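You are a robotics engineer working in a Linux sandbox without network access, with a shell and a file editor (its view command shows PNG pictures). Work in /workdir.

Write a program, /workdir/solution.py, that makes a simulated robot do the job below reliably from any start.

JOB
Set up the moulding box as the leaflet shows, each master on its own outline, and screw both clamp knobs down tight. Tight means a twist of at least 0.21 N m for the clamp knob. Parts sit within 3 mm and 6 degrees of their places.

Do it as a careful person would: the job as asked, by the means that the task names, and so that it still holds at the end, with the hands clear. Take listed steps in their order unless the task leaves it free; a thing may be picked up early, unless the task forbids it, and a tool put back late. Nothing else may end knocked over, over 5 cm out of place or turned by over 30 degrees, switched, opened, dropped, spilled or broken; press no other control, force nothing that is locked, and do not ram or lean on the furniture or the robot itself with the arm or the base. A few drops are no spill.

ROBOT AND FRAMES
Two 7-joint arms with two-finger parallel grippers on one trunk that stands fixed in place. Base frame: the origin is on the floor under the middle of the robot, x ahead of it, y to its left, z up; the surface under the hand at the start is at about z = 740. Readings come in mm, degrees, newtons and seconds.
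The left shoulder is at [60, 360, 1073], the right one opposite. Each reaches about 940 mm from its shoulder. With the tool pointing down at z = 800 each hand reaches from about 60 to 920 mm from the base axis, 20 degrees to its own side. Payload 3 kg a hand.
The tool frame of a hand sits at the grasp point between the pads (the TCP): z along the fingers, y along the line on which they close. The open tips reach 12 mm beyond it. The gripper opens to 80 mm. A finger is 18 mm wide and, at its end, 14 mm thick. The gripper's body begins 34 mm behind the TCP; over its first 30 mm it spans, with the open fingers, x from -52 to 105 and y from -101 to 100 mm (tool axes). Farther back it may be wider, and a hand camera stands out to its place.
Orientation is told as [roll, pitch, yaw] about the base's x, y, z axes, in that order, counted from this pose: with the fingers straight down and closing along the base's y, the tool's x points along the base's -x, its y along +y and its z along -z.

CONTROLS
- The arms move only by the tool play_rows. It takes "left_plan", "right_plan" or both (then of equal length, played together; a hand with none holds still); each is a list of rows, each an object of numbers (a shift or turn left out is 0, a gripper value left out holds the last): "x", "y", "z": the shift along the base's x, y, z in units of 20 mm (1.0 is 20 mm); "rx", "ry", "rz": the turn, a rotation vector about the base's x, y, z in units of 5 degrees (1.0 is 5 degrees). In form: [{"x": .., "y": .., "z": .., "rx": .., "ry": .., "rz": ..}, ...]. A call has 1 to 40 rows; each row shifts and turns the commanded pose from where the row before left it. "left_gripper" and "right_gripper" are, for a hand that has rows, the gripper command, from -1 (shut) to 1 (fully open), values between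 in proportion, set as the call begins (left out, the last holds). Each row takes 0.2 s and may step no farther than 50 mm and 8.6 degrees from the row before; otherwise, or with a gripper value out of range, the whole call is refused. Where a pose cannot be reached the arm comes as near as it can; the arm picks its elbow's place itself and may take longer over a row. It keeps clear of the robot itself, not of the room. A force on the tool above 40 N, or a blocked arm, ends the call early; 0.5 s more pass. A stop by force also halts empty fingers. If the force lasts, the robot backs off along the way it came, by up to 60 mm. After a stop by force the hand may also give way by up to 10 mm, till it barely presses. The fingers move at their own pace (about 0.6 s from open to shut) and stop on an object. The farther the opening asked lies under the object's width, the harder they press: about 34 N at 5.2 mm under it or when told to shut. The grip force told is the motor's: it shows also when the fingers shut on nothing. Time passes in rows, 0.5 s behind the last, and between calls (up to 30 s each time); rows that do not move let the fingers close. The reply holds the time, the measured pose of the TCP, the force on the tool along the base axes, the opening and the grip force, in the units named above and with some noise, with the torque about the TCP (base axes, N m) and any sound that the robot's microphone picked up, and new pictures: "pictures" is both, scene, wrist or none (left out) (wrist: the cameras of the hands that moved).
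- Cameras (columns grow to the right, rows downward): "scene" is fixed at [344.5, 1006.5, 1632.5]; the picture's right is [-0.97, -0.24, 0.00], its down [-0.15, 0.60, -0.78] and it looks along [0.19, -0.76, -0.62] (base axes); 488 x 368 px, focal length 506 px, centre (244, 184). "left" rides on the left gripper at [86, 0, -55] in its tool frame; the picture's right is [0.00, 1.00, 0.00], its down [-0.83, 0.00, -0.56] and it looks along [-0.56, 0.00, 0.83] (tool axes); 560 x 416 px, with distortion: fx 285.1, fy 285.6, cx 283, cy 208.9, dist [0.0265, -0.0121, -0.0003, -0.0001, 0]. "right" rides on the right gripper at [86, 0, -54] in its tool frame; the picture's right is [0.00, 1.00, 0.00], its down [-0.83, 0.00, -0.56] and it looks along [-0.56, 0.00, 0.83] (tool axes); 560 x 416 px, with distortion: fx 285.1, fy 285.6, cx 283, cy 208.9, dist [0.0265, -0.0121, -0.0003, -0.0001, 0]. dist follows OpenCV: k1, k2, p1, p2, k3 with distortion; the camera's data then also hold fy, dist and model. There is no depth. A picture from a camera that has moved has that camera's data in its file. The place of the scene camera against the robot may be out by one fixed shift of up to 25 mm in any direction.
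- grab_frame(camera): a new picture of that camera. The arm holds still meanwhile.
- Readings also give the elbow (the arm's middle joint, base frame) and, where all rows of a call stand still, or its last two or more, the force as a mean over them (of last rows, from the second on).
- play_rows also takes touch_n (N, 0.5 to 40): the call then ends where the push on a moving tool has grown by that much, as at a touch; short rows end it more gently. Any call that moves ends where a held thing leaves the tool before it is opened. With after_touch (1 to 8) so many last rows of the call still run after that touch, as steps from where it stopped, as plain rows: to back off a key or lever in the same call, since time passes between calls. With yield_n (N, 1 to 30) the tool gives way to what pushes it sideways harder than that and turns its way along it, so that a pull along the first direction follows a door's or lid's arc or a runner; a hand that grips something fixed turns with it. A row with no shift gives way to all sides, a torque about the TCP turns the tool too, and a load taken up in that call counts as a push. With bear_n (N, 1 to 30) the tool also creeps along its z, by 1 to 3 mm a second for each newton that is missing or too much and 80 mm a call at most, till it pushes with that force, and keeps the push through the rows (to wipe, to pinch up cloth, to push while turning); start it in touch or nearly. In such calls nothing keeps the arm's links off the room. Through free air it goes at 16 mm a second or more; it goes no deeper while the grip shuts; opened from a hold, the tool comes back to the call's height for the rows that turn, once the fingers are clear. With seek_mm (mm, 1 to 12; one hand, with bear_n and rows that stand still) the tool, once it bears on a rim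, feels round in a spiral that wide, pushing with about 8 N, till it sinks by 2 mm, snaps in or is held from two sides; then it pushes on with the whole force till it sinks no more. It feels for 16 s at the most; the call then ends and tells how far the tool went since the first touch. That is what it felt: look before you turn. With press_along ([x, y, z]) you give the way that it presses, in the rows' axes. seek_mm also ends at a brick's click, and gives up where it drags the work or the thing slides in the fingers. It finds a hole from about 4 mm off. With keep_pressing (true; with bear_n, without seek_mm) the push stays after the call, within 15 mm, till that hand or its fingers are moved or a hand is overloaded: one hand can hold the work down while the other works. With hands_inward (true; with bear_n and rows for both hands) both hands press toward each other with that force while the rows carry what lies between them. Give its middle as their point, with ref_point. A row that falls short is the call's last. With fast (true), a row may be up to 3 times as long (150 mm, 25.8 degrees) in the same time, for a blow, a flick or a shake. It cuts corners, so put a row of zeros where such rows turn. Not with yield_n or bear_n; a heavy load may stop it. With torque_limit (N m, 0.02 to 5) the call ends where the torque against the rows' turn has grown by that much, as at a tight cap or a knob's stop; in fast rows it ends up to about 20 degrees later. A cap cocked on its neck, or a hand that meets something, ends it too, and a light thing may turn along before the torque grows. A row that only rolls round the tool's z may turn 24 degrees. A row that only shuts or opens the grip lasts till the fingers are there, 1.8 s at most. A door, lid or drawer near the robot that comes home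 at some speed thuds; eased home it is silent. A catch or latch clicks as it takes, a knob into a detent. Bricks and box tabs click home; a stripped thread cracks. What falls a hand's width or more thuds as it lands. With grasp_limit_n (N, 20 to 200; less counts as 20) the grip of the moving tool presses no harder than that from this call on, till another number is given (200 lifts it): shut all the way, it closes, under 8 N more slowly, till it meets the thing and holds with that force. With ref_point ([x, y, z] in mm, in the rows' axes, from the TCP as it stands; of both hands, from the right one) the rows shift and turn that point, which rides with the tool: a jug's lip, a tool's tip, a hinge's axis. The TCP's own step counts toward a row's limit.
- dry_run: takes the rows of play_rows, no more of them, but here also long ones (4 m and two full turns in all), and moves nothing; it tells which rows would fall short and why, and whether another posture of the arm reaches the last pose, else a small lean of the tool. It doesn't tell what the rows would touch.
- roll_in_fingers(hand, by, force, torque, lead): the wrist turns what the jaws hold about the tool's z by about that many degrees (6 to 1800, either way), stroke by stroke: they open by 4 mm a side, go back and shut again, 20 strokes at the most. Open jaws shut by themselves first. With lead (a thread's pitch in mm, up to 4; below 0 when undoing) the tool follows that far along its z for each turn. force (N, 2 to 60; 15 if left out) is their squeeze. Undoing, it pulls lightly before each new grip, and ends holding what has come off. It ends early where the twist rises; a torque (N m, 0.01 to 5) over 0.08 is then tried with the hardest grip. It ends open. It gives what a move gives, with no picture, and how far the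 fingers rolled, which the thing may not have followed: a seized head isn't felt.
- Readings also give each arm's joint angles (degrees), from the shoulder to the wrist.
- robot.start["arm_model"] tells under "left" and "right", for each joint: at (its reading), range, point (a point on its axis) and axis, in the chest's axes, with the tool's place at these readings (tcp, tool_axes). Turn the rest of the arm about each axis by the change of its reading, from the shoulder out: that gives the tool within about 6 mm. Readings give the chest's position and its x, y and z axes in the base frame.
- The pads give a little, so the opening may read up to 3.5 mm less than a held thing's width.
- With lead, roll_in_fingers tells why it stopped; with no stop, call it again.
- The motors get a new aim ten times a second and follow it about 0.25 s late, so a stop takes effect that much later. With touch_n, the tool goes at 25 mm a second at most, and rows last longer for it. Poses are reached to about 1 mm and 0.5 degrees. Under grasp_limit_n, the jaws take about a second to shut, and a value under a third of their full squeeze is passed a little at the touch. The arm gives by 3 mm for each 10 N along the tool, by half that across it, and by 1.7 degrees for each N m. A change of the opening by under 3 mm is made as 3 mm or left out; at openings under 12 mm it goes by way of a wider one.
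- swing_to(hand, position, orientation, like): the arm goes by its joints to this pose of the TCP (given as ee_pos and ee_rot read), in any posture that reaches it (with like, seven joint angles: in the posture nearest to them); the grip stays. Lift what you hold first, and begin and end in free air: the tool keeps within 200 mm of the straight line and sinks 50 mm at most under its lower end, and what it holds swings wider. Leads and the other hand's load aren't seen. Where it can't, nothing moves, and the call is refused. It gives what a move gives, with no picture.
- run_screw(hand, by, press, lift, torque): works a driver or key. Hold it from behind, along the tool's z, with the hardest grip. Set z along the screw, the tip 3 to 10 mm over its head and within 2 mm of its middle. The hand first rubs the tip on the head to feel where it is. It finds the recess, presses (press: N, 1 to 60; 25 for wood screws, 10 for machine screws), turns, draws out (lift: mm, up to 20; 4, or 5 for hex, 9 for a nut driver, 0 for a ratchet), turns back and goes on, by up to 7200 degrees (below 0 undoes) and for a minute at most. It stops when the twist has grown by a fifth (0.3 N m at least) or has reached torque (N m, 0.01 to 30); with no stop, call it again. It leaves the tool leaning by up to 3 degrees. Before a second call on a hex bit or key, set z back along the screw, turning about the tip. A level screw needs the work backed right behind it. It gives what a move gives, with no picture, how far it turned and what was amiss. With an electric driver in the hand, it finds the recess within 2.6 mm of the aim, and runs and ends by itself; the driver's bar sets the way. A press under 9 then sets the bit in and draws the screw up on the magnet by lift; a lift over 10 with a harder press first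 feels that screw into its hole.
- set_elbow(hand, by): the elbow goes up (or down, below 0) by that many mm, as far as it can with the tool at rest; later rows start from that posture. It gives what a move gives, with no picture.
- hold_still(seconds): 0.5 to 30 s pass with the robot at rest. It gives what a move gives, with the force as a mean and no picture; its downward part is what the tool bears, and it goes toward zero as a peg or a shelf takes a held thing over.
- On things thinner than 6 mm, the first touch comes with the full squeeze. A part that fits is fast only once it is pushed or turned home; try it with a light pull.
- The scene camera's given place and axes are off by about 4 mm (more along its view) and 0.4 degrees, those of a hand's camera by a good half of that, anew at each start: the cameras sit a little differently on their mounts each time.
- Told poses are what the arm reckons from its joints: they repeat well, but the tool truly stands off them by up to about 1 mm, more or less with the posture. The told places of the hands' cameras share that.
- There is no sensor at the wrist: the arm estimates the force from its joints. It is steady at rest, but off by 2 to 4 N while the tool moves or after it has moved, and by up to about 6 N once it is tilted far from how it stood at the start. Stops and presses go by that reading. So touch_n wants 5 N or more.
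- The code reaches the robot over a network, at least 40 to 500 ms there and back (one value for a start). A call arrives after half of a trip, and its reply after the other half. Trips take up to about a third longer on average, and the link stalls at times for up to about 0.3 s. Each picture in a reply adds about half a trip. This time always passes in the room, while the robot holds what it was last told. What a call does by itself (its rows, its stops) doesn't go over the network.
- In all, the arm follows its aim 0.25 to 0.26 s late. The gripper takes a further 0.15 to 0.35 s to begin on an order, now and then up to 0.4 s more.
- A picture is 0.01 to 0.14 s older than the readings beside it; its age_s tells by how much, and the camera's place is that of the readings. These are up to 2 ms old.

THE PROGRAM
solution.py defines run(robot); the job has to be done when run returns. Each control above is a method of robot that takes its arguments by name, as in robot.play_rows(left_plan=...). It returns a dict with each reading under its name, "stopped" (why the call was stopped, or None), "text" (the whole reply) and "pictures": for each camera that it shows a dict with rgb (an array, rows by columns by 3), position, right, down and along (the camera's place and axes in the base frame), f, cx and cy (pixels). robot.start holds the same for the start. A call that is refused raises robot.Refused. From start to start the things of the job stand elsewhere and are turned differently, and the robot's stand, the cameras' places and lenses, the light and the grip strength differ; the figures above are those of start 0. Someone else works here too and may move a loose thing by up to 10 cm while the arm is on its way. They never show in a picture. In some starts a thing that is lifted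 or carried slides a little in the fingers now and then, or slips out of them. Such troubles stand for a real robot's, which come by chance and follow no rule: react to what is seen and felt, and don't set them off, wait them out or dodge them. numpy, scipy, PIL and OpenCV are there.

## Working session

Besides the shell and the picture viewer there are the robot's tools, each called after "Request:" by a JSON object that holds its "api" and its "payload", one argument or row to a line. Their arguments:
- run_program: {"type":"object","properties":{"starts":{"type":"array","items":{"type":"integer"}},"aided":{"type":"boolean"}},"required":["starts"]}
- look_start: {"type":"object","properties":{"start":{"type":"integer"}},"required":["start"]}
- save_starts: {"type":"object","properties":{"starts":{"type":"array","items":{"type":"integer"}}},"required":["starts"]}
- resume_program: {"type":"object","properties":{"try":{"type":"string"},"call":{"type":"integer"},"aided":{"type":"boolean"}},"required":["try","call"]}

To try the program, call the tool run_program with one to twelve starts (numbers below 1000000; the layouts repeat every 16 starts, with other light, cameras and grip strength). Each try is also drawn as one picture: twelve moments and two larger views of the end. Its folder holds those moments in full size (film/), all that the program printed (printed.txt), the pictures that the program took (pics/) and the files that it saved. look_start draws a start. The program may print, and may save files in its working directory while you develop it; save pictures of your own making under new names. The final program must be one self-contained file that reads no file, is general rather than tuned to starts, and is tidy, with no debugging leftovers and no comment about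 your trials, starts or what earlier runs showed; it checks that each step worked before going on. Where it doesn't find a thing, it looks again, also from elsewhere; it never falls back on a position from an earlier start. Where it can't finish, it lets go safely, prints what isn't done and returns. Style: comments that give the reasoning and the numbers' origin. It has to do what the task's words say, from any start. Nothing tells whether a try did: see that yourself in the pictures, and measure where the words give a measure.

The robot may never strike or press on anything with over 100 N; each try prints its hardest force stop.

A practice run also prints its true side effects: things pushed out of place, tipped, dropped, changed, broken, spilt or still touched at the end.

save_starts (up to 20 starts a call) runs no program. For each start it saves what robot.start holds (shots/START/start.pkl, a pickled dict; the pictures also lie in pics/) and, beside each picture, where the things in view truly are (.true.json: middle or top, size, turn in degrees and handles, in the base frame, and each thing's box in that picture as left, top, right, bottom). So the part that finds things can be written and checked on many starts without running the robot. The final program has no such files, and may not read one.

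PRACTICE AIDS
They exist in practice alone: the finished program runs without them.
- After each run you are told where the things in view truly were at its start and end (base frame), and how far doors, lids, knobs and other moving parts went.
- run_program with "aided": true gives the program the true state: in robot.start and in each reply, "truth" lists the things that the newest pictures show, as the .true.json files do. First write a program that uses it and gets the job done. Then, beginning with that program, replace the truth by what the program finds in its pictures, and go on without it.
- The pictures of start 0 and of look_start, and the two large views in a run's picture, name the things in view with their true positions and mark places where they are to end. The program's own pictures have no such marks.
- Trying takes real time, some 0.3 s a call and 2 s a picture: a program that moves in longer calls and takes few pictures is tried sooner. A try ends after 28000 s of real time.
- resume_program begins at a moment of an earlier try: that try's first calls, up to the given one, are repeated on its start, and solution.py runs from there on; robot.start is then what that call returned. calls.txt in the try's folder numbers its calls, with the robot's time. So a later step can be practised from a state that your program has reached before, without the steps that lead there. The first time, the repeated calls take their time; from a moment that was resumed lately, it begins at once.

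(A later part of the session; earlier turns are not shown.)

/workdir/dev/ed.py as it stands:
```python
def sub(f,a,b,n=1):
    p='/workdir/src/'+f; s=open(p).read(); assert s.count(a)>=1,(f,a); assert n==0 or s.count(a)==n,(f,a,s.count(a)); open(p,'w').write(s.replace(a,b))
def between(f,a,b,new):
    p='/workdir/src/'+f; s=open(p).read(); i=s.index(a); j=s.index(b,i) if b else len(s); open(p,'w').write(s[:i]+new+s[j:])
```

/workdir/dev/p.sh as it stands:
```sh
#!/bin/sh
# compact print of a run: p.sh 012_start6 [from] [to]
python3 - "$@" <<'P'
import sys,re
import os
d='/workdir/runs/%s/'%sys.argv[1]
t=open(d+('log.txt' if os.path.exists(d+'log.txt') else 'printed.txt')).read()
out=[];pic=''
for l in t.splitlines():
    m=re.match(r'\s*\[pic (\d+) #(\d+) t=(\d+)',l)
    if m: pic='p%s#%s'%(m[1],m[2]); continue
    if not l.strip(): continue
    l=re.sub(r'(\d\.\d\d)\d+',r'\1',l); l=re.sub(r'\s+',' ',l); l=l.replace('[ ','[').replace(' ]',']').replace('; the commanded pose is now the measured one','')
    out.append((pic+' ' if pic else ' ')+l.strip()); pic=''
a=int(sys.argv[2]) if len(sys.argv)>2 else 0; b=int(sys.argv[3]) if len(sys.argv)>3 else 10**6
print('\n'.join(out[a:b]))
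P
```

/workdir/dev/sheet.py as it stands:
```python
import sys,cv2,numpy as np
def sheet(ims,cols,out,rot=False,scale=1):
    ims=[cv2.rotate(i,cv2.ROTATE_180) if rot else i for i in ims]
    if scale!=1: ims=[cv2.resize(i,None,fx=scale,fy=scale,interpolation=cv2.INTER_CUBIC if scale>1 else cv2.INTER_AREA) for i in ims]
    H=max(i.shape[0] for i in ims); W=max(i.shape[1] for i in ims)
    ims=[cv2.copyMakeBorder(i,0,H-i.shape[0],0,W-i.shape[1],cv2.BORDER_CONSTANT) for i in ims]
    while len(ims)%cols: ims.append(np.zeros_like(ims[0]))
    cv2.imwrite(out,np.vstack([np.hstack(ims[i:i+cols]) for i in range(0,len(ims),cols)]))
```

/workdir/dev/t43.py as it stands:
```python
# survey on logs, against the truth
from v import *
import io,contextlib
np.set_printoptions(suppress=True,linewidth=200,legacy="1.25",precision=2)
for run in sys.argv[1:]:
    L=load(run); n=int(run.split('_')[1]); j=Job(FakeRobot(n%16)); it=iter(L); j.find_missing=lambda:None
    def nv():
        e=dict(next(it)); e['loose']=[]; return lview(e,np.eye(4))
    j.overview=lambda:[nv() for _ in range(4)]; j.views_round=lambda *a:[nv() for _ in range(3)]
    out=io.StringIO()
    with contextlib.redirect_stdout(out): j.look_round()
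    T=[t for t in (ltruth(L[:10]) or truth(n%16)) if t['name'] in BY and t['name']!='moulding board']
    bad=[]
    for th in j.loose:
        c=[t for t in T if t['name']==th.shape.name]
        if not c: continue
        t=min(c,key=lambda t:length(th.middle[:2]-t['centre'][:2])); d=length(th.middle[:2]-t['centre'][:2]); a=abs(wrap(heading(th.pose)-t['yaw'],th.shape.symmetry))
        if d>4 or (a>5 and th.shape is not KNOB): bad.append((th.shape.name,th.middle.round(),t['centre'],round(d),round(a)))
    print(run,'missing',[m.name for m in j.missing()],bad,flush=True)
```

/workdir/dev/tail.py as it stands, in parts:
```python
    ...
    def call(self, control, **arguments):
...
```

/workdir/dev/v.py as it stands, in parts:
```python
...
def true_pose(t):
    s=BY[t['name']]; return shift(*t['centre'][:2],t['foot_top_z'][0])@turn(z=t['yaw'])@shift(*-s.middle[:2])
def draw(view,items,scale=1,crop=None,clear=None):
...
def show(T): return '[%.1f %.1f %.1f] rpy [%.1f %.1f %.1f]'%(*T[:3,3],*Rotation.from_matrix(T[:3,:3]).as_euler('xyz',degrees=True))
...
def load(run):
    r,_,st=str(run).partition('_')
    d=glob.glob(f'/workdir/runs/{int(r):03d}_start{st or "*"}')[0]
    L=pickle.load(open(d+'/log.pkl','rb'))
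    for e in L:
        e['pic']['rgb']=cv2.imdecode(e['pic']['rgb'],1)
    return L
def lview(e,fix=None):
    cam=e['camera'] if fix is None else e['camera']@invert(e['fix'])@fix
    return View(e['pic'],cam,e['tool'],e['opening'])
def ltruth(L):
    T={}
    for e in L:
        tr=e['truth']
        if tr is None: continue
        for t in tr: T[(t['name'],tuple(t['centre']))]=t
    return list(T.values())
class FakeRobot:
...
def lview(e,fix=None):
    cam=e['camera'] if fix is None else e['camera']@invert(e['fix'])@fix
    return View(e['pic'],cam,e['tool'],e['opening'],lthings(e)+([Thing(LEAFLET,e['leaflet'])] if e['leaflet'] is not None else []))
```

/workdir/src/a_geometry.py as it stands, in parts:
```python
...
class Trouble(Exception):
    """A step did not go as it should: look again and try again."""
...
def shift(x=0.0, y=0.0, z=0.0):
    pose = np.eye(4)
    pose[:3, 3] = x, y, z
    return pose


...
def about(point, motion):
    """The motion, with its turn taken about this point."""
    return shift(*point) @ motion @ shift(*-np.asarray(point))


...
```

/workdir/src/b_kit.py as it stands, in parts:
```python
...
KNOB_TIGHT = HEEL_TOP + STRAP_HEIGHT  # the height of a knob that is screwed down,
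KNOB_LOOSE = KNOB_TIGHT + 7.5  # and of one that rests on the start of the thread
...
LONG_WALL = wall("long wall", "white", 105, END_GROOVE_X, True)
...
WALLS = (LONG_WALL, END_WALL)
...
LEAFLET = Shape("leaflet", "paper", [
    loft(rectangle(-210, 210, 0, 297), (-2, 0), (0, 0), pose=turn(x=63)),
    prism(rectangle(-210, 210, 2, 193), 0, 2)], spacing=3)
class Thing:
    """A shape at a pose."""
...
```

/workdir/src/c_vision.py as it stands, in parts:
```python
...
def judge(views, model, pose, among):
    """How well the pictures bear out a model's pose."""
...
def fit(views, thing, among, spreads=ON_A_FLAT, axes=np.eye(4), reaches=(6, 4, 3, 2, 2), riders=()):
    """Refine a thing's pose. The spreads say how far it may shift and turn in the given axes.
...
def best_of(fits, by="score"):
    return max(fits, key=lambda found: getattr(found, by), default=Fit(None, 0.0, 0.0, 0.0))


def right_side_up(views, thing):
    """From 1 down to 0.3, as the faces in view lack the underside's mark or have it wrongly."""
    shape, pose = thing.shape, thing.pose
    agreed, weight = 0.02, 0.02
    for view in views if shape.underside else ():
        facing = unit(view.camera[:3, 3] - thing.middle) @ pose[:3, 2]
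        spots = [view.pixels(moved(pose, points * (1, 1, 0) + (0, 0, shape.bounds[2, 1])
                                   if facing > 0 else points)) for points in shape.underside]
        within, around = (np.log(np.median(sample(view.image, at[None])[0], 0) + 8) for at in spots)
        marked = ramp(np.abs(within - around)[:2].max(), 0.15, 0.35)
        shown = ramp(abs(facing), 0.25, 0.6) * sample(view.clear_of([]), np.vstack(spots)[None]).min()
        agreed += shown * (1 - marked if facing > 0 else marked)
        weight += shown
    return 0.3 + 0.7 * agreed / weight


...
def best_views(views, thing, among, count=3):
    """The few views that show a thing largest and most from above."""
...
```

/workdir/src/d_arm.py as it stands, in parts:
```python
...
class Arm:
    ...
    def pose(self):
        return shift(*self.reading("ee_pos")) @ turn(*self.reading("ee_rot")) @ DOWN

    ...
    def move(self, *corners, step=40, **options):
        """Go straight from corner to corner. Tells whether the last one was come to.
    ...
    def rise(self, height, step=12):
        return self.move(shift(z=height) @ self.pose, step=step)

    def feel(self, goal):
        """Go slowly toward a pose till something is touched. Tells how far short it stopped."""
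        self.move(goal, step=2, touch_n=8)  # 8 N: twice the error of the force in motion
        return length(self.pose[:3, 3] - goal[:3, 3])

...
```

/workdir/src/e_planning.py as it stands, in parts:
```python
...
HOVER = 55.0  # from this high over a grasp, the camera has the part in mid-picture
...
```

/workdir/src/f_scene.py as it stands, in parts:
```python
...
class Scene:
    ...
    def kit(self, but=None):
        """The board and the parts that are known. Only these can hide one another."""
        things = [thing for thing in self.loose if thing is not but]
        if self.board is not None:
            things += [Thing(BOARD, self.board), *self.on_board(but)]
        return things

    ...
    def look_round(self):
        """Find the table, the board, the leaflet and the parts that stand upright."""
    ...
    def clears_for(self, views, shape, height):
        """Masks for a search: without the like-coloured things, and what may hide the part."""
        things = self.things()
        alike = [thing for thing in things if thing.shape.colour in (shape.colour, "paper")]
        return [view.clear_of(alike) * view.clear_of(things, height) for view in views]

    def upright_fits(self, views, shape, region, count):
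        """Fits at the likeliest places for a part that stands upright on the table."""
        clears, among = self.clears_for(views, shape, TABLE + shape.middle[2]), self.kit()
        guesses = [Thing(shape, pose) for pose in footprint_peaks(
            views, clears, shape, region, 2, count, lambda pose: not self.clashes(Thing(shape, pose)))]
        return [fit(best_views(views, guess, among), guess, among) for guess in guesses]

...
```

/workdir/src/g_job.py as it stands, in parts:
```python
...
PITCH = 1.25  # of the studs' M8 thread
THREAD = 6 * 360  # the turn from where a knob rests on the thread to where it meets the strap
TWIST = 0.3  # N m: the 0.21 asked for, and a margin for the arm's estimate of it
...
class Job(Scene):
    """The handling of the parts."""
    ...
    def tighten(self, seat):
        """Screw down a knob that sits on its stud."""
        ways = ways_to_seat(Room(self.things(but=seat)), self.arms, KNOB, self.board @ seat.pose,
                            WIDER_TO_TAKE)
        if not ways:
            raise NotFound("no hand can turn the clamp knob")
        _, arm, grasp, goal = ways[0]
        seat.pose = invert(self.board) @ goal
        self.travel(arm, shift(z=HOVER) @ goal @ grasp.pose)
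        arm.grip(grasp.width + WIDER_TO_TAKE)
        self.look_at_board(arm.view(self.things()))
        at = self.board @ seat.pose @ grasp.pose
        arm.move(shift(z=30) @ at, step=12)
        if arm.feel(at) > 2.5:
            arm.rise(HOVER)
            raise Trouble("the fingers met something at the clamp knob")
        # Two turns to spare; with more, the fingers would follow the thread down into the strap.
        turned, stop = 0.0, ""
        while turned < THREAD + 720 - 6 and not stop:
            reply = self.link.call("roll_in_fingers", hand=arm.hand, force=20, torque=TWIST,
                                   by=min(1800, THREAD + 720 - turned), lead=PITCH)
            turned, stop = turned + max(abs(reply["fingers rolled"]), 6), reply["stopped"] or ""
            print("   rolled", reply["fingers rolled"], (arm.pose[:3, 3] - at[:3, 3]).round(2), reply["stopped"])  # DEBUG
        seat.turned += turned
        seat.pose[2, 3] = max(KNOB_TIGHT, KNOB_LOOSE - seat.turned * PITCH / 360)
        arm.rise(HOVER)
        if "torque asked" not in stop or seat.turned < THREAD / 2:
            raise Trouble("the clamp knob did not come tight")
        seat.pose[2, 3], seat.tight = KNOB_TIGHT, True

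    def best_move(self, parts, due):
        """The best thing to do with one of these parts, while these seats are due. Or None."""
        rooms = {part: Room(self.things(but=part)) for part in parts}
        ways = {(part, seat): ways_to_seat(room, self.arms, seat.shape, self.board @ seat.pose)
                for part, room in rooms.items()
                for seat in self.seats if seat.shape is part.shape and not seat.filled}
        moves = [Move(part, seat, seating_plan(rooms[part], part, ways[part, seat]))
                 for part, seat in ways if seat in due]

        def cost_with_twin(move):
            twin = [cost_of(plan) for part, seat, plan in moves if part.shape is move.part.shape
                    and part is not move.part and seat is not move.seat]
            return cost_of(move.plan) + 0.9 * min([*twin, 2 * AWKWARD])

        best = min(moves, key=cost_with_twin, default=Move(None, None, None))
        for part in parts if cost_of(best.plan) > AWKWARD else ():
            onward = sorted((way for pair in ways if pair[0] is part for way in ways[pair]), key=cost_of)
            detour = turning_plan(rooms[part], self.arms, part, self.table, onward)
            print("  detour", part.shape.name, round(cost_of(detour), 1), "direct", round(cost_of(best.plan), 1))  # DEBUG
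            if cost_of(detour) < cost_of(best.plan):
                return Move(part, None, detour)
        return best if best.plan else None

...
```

View /tmp/a.png

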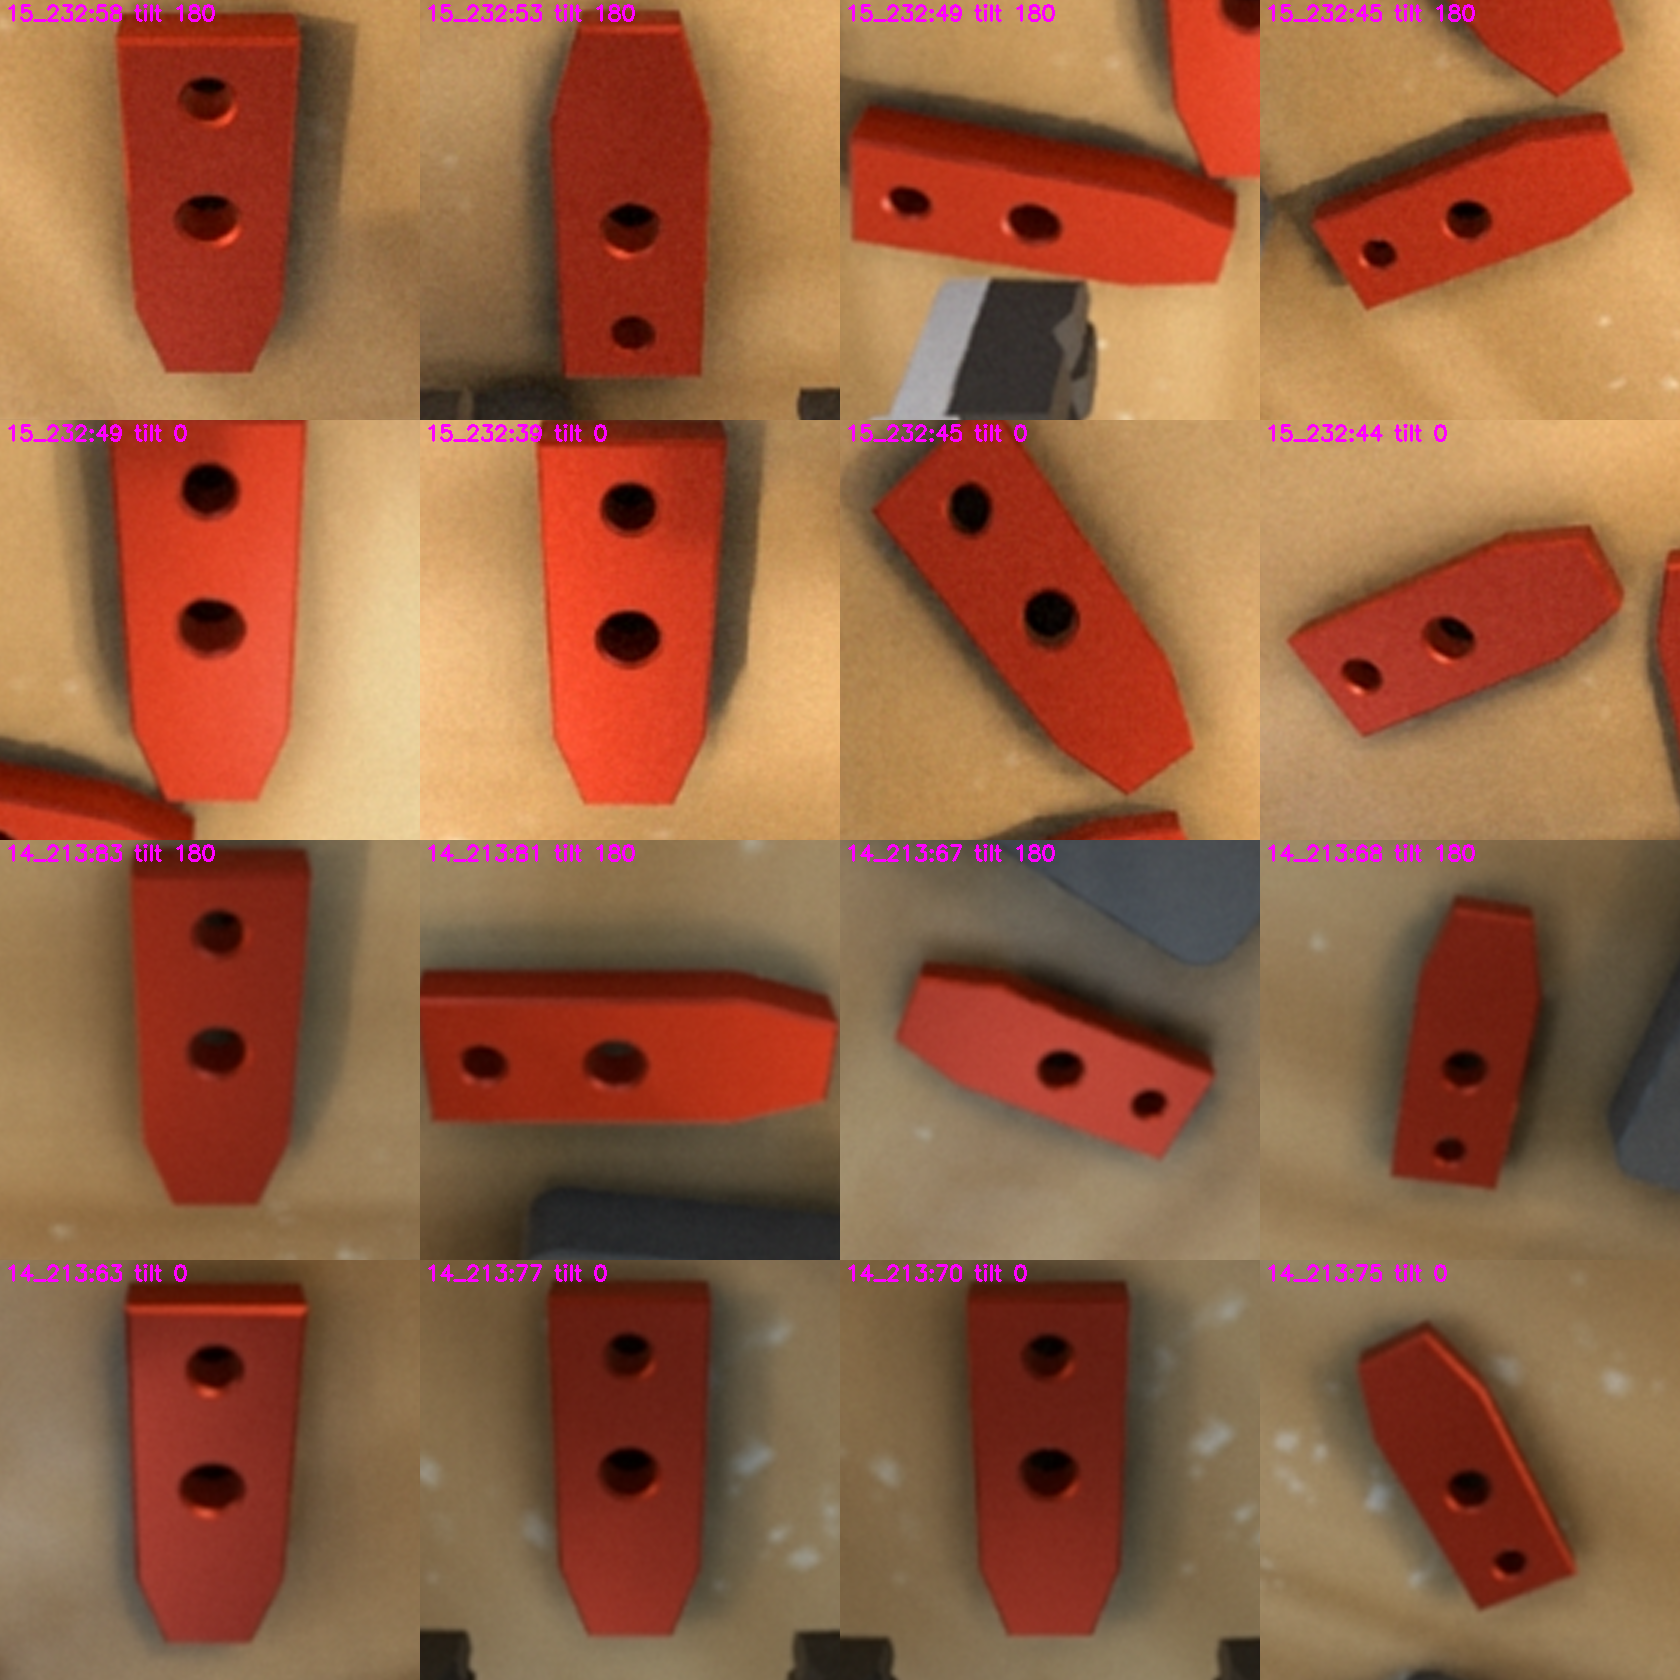

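```bash
cd /workdir; dev/p.sh 017_start248 | grep -A2 "take clamp strap" | cut -c1-170; dev/p.sh 017_start258 11 22; dev/p.sh 017_start259 | grep -B3 -A14 Trouble; sed -n '/def tighten/,/def best_move/p' src/g_job.py | grep -n "turned" | head -3; grep -h -A1 roll_in runs/01[67]_*/replies.txt | grep -o "fingers rolled.*" | sort | uniq -c | sort -k4 -n | awk '{printf "%s:%s/%s ", $1,$4,$7}'
```

```text
p38#165 take clamp strap left cost 5.4 lean 0 [64. 0.4 0.] [0. -0. 177.4] [0.62 0.61 387.1]
p39#168 take clamp strap left cost 3.0 lean 0 [1.4 0.1 -0.] [-0. -0. 180.] [0.92 0.92 388.6]
p40#172 take clamp strap left cost 3.8 lean 0 [-0.3 -0.4 -0.] [-0. -0. 0.] [0.95 0.95 372.84]
 width 25.2 for 26.0 33.2 [0. -0.1 -0.9]
p41#179 firm [-0.5 0.4 -0.7] [0.1 -0. 0.1] [0.94 0.94 357.88] 25.2
--
p44#192 take clamp strap right cost 5.9 lean 0 [-0.1 -0.2 0.] [0. 0. -0.2] [0.93 0.93 394.57]
 width 25.2 for 26.0 32.6 [0. 0.5 -0.2]
p45#199 firm [-1. -0.8 -0.7] [-0. 0.1 0.1] [0.94 0.94 338.13] 25.2
 found 0.75 frog master [597.2 -130.8 748.8] 72.7 [0.86 0.83 352.08]
 found 0.75 butterfly master [541.9 46.2 749.3] -38.3 [0.83 0.82 767.77]
 found 0.75 heart master [809.1 85.7 749.3] 179.2 [0.82 0.8 711.4]
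p16#51 guess long wall [653. 408. 762.] tilt 0 [0.93 0.82 534.24]
 guess long wall [709. 422. 762.] tilt 0 [0.95 0.76 650.06]
 guess long wall [690. 42. 757.] tilt 95 [0.45 0.39 1092.97]
 guess long wall [648. 301. 762.] tilt 0 [0.39 0.27 538.09]
 guess long wall [551. -362. 762.] tilt 0 [0.46 0.14 609.66]
p19#58 [653.1 408.8 762.] tilt 0 [0.93 0.77 1805.31] 0.77
 [653.1 408.8 762.] tilt 0 [0.93 0.77 1805.] 0.77
 [653.1 408.8 762.] tilt 0 [0.93 0.77 1805.49] 0.77
 found 0.75 frog master [625.8 -75.1 748.8] 30.2 [0.82 0.82 554.32]
p10#32 take frog master left cost 7.2 lean 0 [-1.3 0.6 0.] [-0. -0. 1.1] [0.85 0.84 340.77]
 width 31.9 for 32.7 33.8 [0. -0.1 -0.4]
 Trouble: the frog master slipped out of the fingers.
p13#45 guess frog master [625. -68. 749.] tilt 0 [0.89 0.88 566.32]
p16#54 [624.7 -68.7 748.9] tilt 0 [0.85 0.84 914.53] 0.72
 [624.7 -68.7 748.9] tilt 0 [0.85 0.84 915.61] 0.72
 [624.7 -68.7 748.9] tilt 0 [0.85 0.84 915.62] 0.72
 examined frog master [624.7 -68.7 748.9] tilt 0 31 [0.85 0.84 915.62] support 0.0
p17#60 take frog master left cost 7.3 lean 0 [-0.6 1.5 0.] [-0. -0. 0.2] [0.82 0.82 331.92]
 width 31.9 for 32.7 34.5 [0.5 -0.5 -0.7]
p18#66 firm [-2.3 0.1 0.8] [-0.1 1.4 1.4] [0.79 0.76 215.74] 31.9
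 slid [-0.8 0.2 -0.5] [-0. 3.7 1.4] [0.81 0.76 213.54] 31.9
 board [0.28 0.38 -0.27] [0. 0. 0.09] [0.96 0.74 1832.88]
p19#69 firm [-2.7 0. 1.] [-0. 1.1 1.4] [0.77 0.74 219.03] 31.9
 slid [-0.7 0.2 -0.6] [-0. 3.9 1.4] [0.78 0.75 215.76] 31.9
 board [0.71 -0.34 0.2] [0. -0. -0.15] [0.85 0.67 1756.67]
 stopped [-0.59 -0.73 3.38] high 4.3
18:        turned, stop = 0.0, ""
19:        while turned < THREAD + 720 - 6 and not stop:
21:                                   by=min(1800, THREAD + 720 - turned), lead=PITCH)
2:111.0/3 3:135.0/3 3:183.0/4 9:184.0/4 1:185.0/4 1:198.0/4 1:199.0/4 4:208.0/4 6:209.0/4 1:224.0/4 1:225.0/4 7:234.0/4 5:235.0/4 1:245.0/4 1:250.0/4 2:260.0/4 2:890.0/6 46:900.0/6 2:1010.0/7 4:1030.0/7 10:1040.0/7 9:1050.0/7 1:1060.0/7 2:1070.0/7 3:1080.0/7 11:1090.0/7 2:1100.0/7 2:1120.0/7 2:1150.0/7 
```

```bash
cd /workdir/dev; export OMP_NUM_THREADS=1; cat > t47.py <<'E'
from v import *
np.set_printoptions(suppress=True,linewidth=200,legacy="1.25",precision=2)
run=sys.argv[1]
L=load(run); n=int(run.split('_')[1]); j=Job(FakeRobot(n%16)); it=iter(L); j.find_missing=lambda:None
def nv():
    e=dict(next(it)); e['loose']=[]; return lview(e,np.eye(4))
j.overview=lambda:[nv() for _ in range(4)]; j.views_round=lambda *a:[nv() for _ in range(3)]
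pl=j.upright_fits
def uf(views,shape,*a):
    r=pl(views,shape,*a)
    if shape is LONG_WALL:
        global V; V=views
        for f in r: print('   ',show(f.pose),np.round(f[1:],2))
        for t in ltruth(L[:10]):
            if t['name']=='long wall':
                th=Thing(LONG_WALL,true_pose(t)); bv=best_views(views,th,j.kit()); print('true',t['centre'],t['yaw'],[views.index(b) for b in bv],np.round(fit(bv,th,j.kit())[1:],2))
    return r
j.upright_fits=uf
j.look_round()
ims=[]
cl=j.clears_for(V,LONG_WALL,762)
for i in (8,9,7):
    ims.append(draw(V[i],[(LEAFLET,j.leaflet)],clear=cl[i]))
for i in (8,9,7):
    ims.append(cv2.cvtColor((V[i].colours['white']*255).astype(np.uint8),cv2.COLOR_GRAY2BGR))
sheet(ims,3,'/tmp/a.png')
E
python3 t47.py 17_258 | grep -v "found\|calib"
```

```text
  find board [699.3  80.3 740. ] -91.6 [   0.51    0.37 4654.38]
    [548.4 -357.0 740.0] rpy [0.0 -0.0 -0.1] [  0.5    0.11 726.91]
    [651.9 385.3 740.0] rpy [-0.0 0.0 87.3] [  0.71   0.39 534.06]
    [707.7 399.6 740.0] rpy [-0.0 0.0 87.7] [  0.71   0.31 573.41]
    [649.0 324.3 740.0] rpy [-0.0 -0.0 87.2] [   0.51    0.16 1139.04]
    [647.1 287.2 740.0] rpy [-0.0 -0.0 87.1] [   0.42    0.13 1079.81]
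    [716.6 -90.9 740.0] rpy [-0.0 0.0 145.5] [   0.25    0.05 1282.59]
    [707.2 -89.3 740.0] rpy [-0.0 0.0 137.3] [   0.23    0.04 1198.01]
true [652.0, 409.0, 762.0] -93.0 [8] [  0.91   0.68 529.2 ]
true [708.0, 423.0, 762.0] -92.0 [8] [  0.94   0.6  615.15]
    [548.4 -357.0 740.0] rpy [0.0 -0.0 -0.1] [  0.5    0.11 726.91]
    [651.9 385.3 740.0] rpy [-0.0 0.0 87.3] [  0.71   0.39 534.06]
    [707.7 399.6 740.0] rpy [-0.0 0.0 87.7] [  0.71   0.31 573.41]
    [649.0 324.3 740.0] rpy [-0.0 -0.0 87.2] [   0.51    0.16 1133.22]
    [647.1 287.2 740.0] rpy [-0.0 -0.0 87.1] [   0.42    0.14 1069.46]
    [716.6 -90.9 740.0] rpy [-0.0 0.0 145.5] [   0.25    0.05 1282.59]
    [707.2 -89.3 740.0] rpy [-0.0 0.0 137.3] [   0.23    0.04 1198.01]
true [652.0, 409.0, 762.0] -93.0 [8] [  0.91   0.68 529.2 ]
true [708.0, 423.0, 762.0] -92.0 [8] [  0.94   0.6  615.15]
```

View /tmp/a.png

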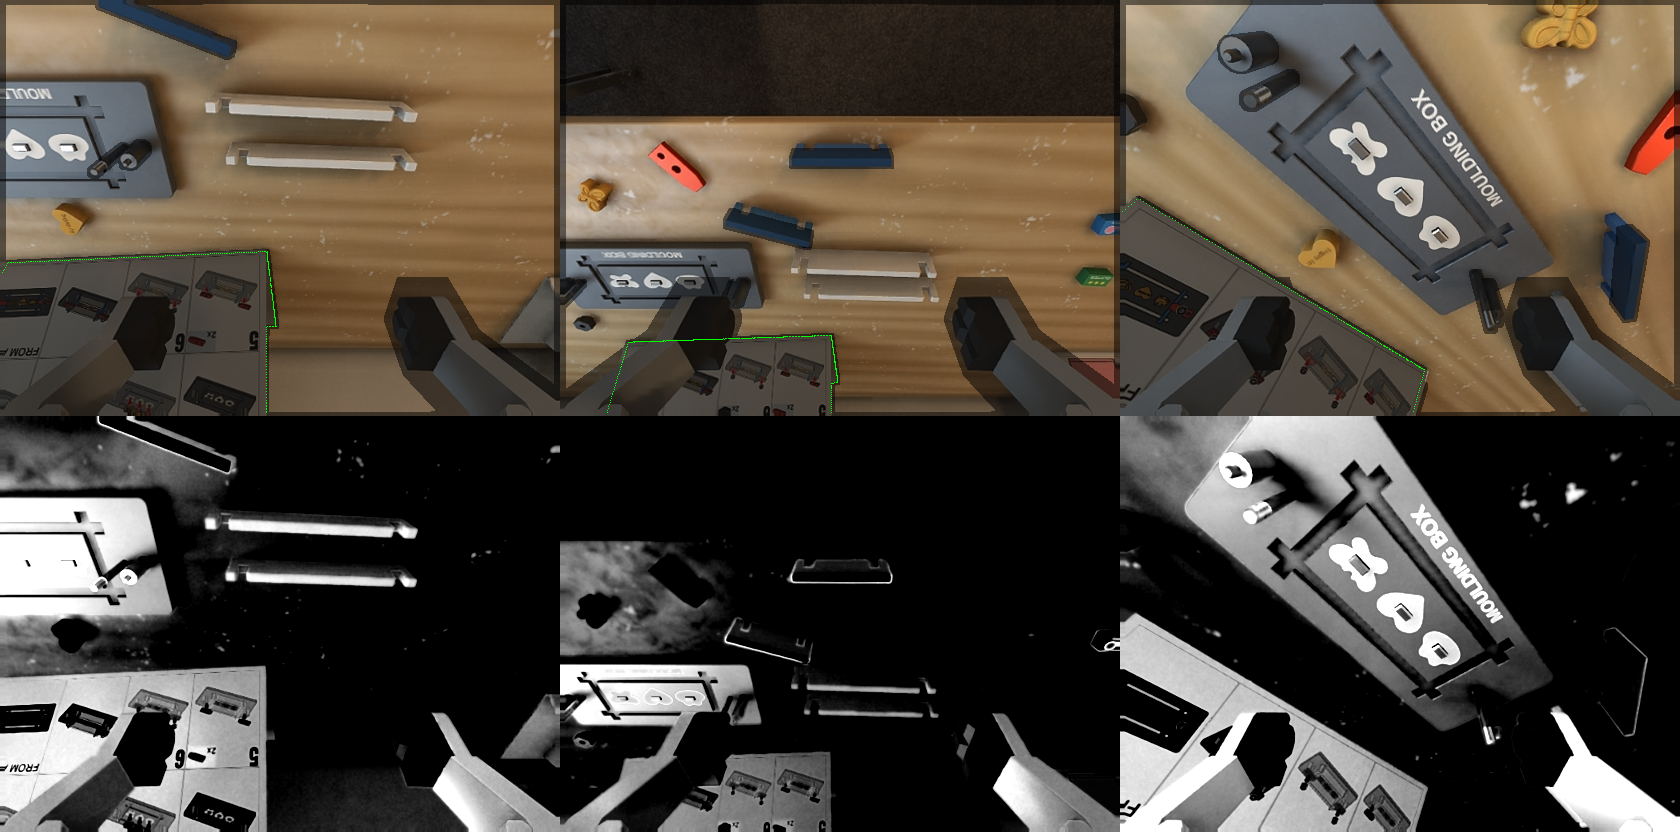

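```bash
cd /workdir/dev; export OMP_NUM_THREADS=1; python3 - <<'E'
from ed import *
sub('c_vision.py','''def right_side_up(''','''def fit_upright(views, thing, among):
    """The fit on the table. A wall's long edges fit anywhere along it, so it is slid about."""
    found = fit(views, thing, among)
    if thing.shape in WALLS and found.sharp > 0.5:
        slid = best_of((judge(views, [Thing(thing.shape, np.eye(4))], found.pose @ shift(x), among)
                        for x in range(-45, 46, 3)), "sharp")
        return fit(views, Thing(thing.shape, slid.pose), among)
    return found


def right_side_up(''')
sub('f_scene.py','return [fit(best_views(views, guess, among), guess, among) for guess in guesses]','return [fit_upright(best_views(views, guess, among), guess, among) for guess in guesses]')
between('g_job.py','''        at = self.board @ seat.pose @ grasp.pose
''','''    def best_move(''','''        # 2 mm higher than for a lift: finger tips that brushed the strap would turn it.
        grip = shift(z=2) @ grasp.pose
        arm.move(shift(z=30) @ self.board @ seat.pose @ grip, step=12)
        if arm.feel(self.board @ seat.pose @ grip) > 2.5:
            arm.rise(HOVER)
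            raise Trouble("the fingers met something at the clamp knob")
        # The hand drifts as it rolls, so it rolls in four goes and is centred after each.
        for _ in range(4):
            reply = self.link.call("roll_in_fingers", hand=arm.hand, by=0.37 * THREAD, force=20,
                                   torque=TWIST, lead=PITCH)
            seat.turned += abs(reply["fingers rolled"])
            seat.pose[2, 3] = max(KNOB_TIGHT, KNOB_LOOSE - seat.turned * PITCH / 360)
            drift = (arm.pose - self.board @ seat.pose @ grip)[:3, 3]
            print("   rolled", reply["fingers rolled"], drift.round(2), reply["stopped"])  # DEBUG
            if reply["stopped"]:
                break
            arm.move(shift(*-drift) @ arm.pose, step=3)
        arm.rise(HOVER)
        if "torque asked" not in (reply["stopped"] or "") or seat.turned < THREAD / 2:
            raise Trouble("the clamp knob did not come tight")
        seat.pose[2, 3], seat.tight = KNOB_TIGHT, True

''')
E
cd ..; ./build.sh dev/tail.py; cd dev; (python3 t43.py 16_245 17_258 16_237 16_238  13_96 &  python3 t43.py 16_241 16_242 17_250 17_251 15_233; wait); cd ..; grep -n "roll_in" runs/017_start257/calls.txt runs/017_start250/calls.txt | cut -c1-200; cp solution.py /tmp/dev_solution.py
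cat > solution.py <<'E'
def run(robot):
    hand = HAND
    def knobs():
        r = robot.grab_frame(camera="scene")
        return [(t["centre"], t["yaw"]) for t in r.get("truth", []) if t["name"] == "clamp knob" and t["centre"][2] > 800]
    print(knobs())
    for torque in (0.05, 0.1, 0.15, 0.21, 0.25, 0.3, 0.3, 0.3, 0.36, 0.45, 0.6, 0.8, 1.2):
        r = robot.roll_in_fingers(hand=hand, by=400, force=20, torque=torque, lead=1.25)
        print(torque, r["fingers rolled"], r["stopped"], [l for l in r["text"].splitlines() if "sound" in l or "heard" in l], knobs())
E
grep -m1 roll_in runs/017_start257/replies.txt
```

```text
16_241 missing [] []
16_245 missing [] []
16_242 missing [] []
17_258 missing [] []
17_250 missing [] []
16_237 missing [] []
17_251 missing [] []
16_238 missing [] []
15_233 missing [] []
13_96 missing [] []
runs/017_start257/calls.txt:219:219 528.1 s roll_in_fingers
runs/017_start257/calls.txt:220:220 592.8 s roll_in_fingers
runs/017_start257/calls.txt:221:221 630.3 s roll_in_fingers
runs/017_start257/calls.txt:246:246 745.4 s roll_in_fingers
runs/017_start257/calls.txt:247:247 812.5 s roll_in_fingers
runs/017_start257/calls.txt:248:248 848.7 s roll_in_fingers
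runs/017_start250/calls.txt:268:268 575.1 s roll_in_fingers
runs/017_start250/calls.txt:269:269 635.9 s roll_in_fingers
runs/017_start250/calls.txt:270:270 668.8 s roll_in_fingers
runs/017_start250/calls.txt:296:296 783.1 s roll_in_fingers
runs/017_start250/calls.txt:297:297 845.0 s roll_in_fingers
runs/017_start250/calls.txt:298:298 869.3 s roll_in_fingers
#219 roll_in_fingers {'hand': 'left', 'force': 20, 'torque': 0.3, 'by': 1800, 'lead': 1.25}
```

```bash
cd /workdir; sed -i 's/HAND/"left"/' solution.py
```

```text
(no output)
```

Request:
{"api": "resume_program", "payload": {
  "try": "runs/017_start257",
  "call": 220,
  "aided": true
}}

```text
start 257: the program ran to its end; ended at 903 s after 27 calls; force stops 0; side effects: none; picture: runs/018_start257/film.png
truly, at the start (base frame, mm): moulding board middle [653.0, 40.0, 782.0], turned -93.0 degrees; frog master middle [669.0, -237.0, 749.0], turned -36.0 degrees; heart master middle [512.0, -212.0, 749.0], turned -4.0 degrees; butterfly master middle [830.0, -203.0, 749.0], turned 126.0 degrees; long wall middle [625.0, 382.0, 762.0], turned -76.0 degrees; end wall middle [488.0, 381.0, 762.0], turned -69.0 degrees; clamp strap middle [501.0, 128.0, 745.0], turned 110.0 degrees; long wall middle [723.0, 343.0, 762.0], turned -88.0 degrees; end wall middle [571.0, 361.0, 762.0], turned -91.0 degrees; clamp strap middle [523.0, 261.0, 745.0], turned 101.0 degrees; clamp knob middle [490.0, -40.0, 748.0], turned -152.0 degrees; clamp knob middle [508.0, -290.0, 748.0], turned -102.0 degrees; leaflet middle [895.0, 78.0, 873.0], turned -81.0 degrees
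truly, at the end (base frame, mm): moulding board middle [646.0, 45.0, 782.0], turned -91.0 degrees; frog master middle [649.0, 98.0, 768.0], turned -92.0 degrees; heart master middle [644.0, 45.0, 768.0], turned -91.0 degrees; butterfly master middle [644.0, -10.0, 768.0], turned -91.0 degrees; long wall middle [686.0, 44.0, 776.0], turned -92.0 degrees; end wall middle [645.0, -43.0, 776.0], turned -1.0 degrees; clamp strap middle [649.0, 160.0, 803.0], turned 90.0 degrees; long wall middle [608.0, 45.0, 776.0], turned -91.0 degrees; end wall middle [649.0, 132.0, 776.0], turned -1.0 degrees; clamp strap middle [644.0, -71.0, 803.0], turned -92.0 degrees; clamp knob middle [649.0, 163.0, 816.0], turned 115.0 degrees; clamp knob middle [508.0, -290.0, 748.0], turned -102.0 degrees; leaflet middle [895.0, 78.0, 873.0], turned -81.0 degrees; chubby brush middle [458.0, -640.0, 746.0], turned -87.0 degrees; chubby brush middle [506.0, -640.0, 746.0], turned -92.0 degrees; case lid middle [648.0, -610.0, 770.0], turned -90.0 degrees
[([652.0, 162.0, 817.0], -5.0)]
0.05 183.0 the twist at the wrist rose to the torque asked for [] [([652.0, 162.0, 816.0], 167.0)]
0.1 2.0 the twist at the wrist rose to the torque asked for [] [([652.0, 162.0, 816.0], 154.0)]
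0.15 2.0 the twist at the wrist rose to the torque asked for [] [([652.0, 162.0, 816.0], 144.0)]
0.21 2.0 the twist at the wrist rose to the torque asked for [] [([652.0, 162.0, 816.0], 136.0)]
0.25 1.0 the twist at the wrist rose to the torque asked for [] [([652.0, 162.0, 816.0], 134.0)]
0.3 2.0 the twist at the wrist rose to the torque asked for [] [([652.0, 162.0, 816.0], 131.0)]
0.3 1.0 the twist at the wrist rose to the torque asked for [] [([652.0, 162.0, 816.0], 128.0)]
0.3 2.0 the twist at the wrist rose to the torque asked for [] [([652.0, 162.0, 816.0], 127.0)]
0.36 1.0 the twist at the wrist rose to the torque asked for [] [([651.0, 162.0, 816.0], 125.0)]
0.45 233.0 the twist at the wrist rose to the torque asked for [] [([651.0, 162.0, 816.0], 122.0)]
0.6 400.0 None [] [([651.0, 162.0, 816.0], 119.0)]
0.8 400.0 None [] [([650.0, 163.0, 816.0], 117.0)]
1.2 400.0 None [] [([649.0, 163.0, 816.0], 115.0)]
```

```bash
cd /workdir/dev; python3 - <<'E'
from ed import *
between('g_job.py','''        # The hand drifts as it rolls, so''','''    def best_move(''','''        # The hand drifts as it rolls, so the thread is done in three goes, with the hand
        # centred after each. The knob is tight when the torque stops two goes in a row.
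        stops = 0
        for _ in range(5):
            reply = self.link.call("roll_in_fingers", hand=arm.hand, by=0.37 * THREAD, force=20,
                                   torque=TWIST, lead=PITCH)
            seat.turned += abs(reply["fingers rolled"])
            seat.pose[2, 3] = max(KNOB_TIGHT, KNOB_LOOSE - seat.turned * PITCH / 360)
            stops = stops + 1 if "torque asked" in (reply["stopped"] or "") else 0
            drift = (arm.pose - self.board @ seat.pose @ grip)[:3, 3]
            print("   rolled", reply["fingers rolled"], drift.round(2), reply["stopped"])  # DEBUG
            if stops == 2 or (reply["stopped"] and not stops):
                break
            arm.move(shift(*-drift) @ arm.pose, step=3)
        arm.rise(HOVER)
        if stops < 2 or seat.turned < THREAD / 2:
            raise Trouble("the clamp knob did not come tight")
        seat.pose[2, 3], seat.tight = KNOB_TIGHT, True

''')
E
cd ..; ./build.sh dev/tail.py
```

```text
(no output)
```

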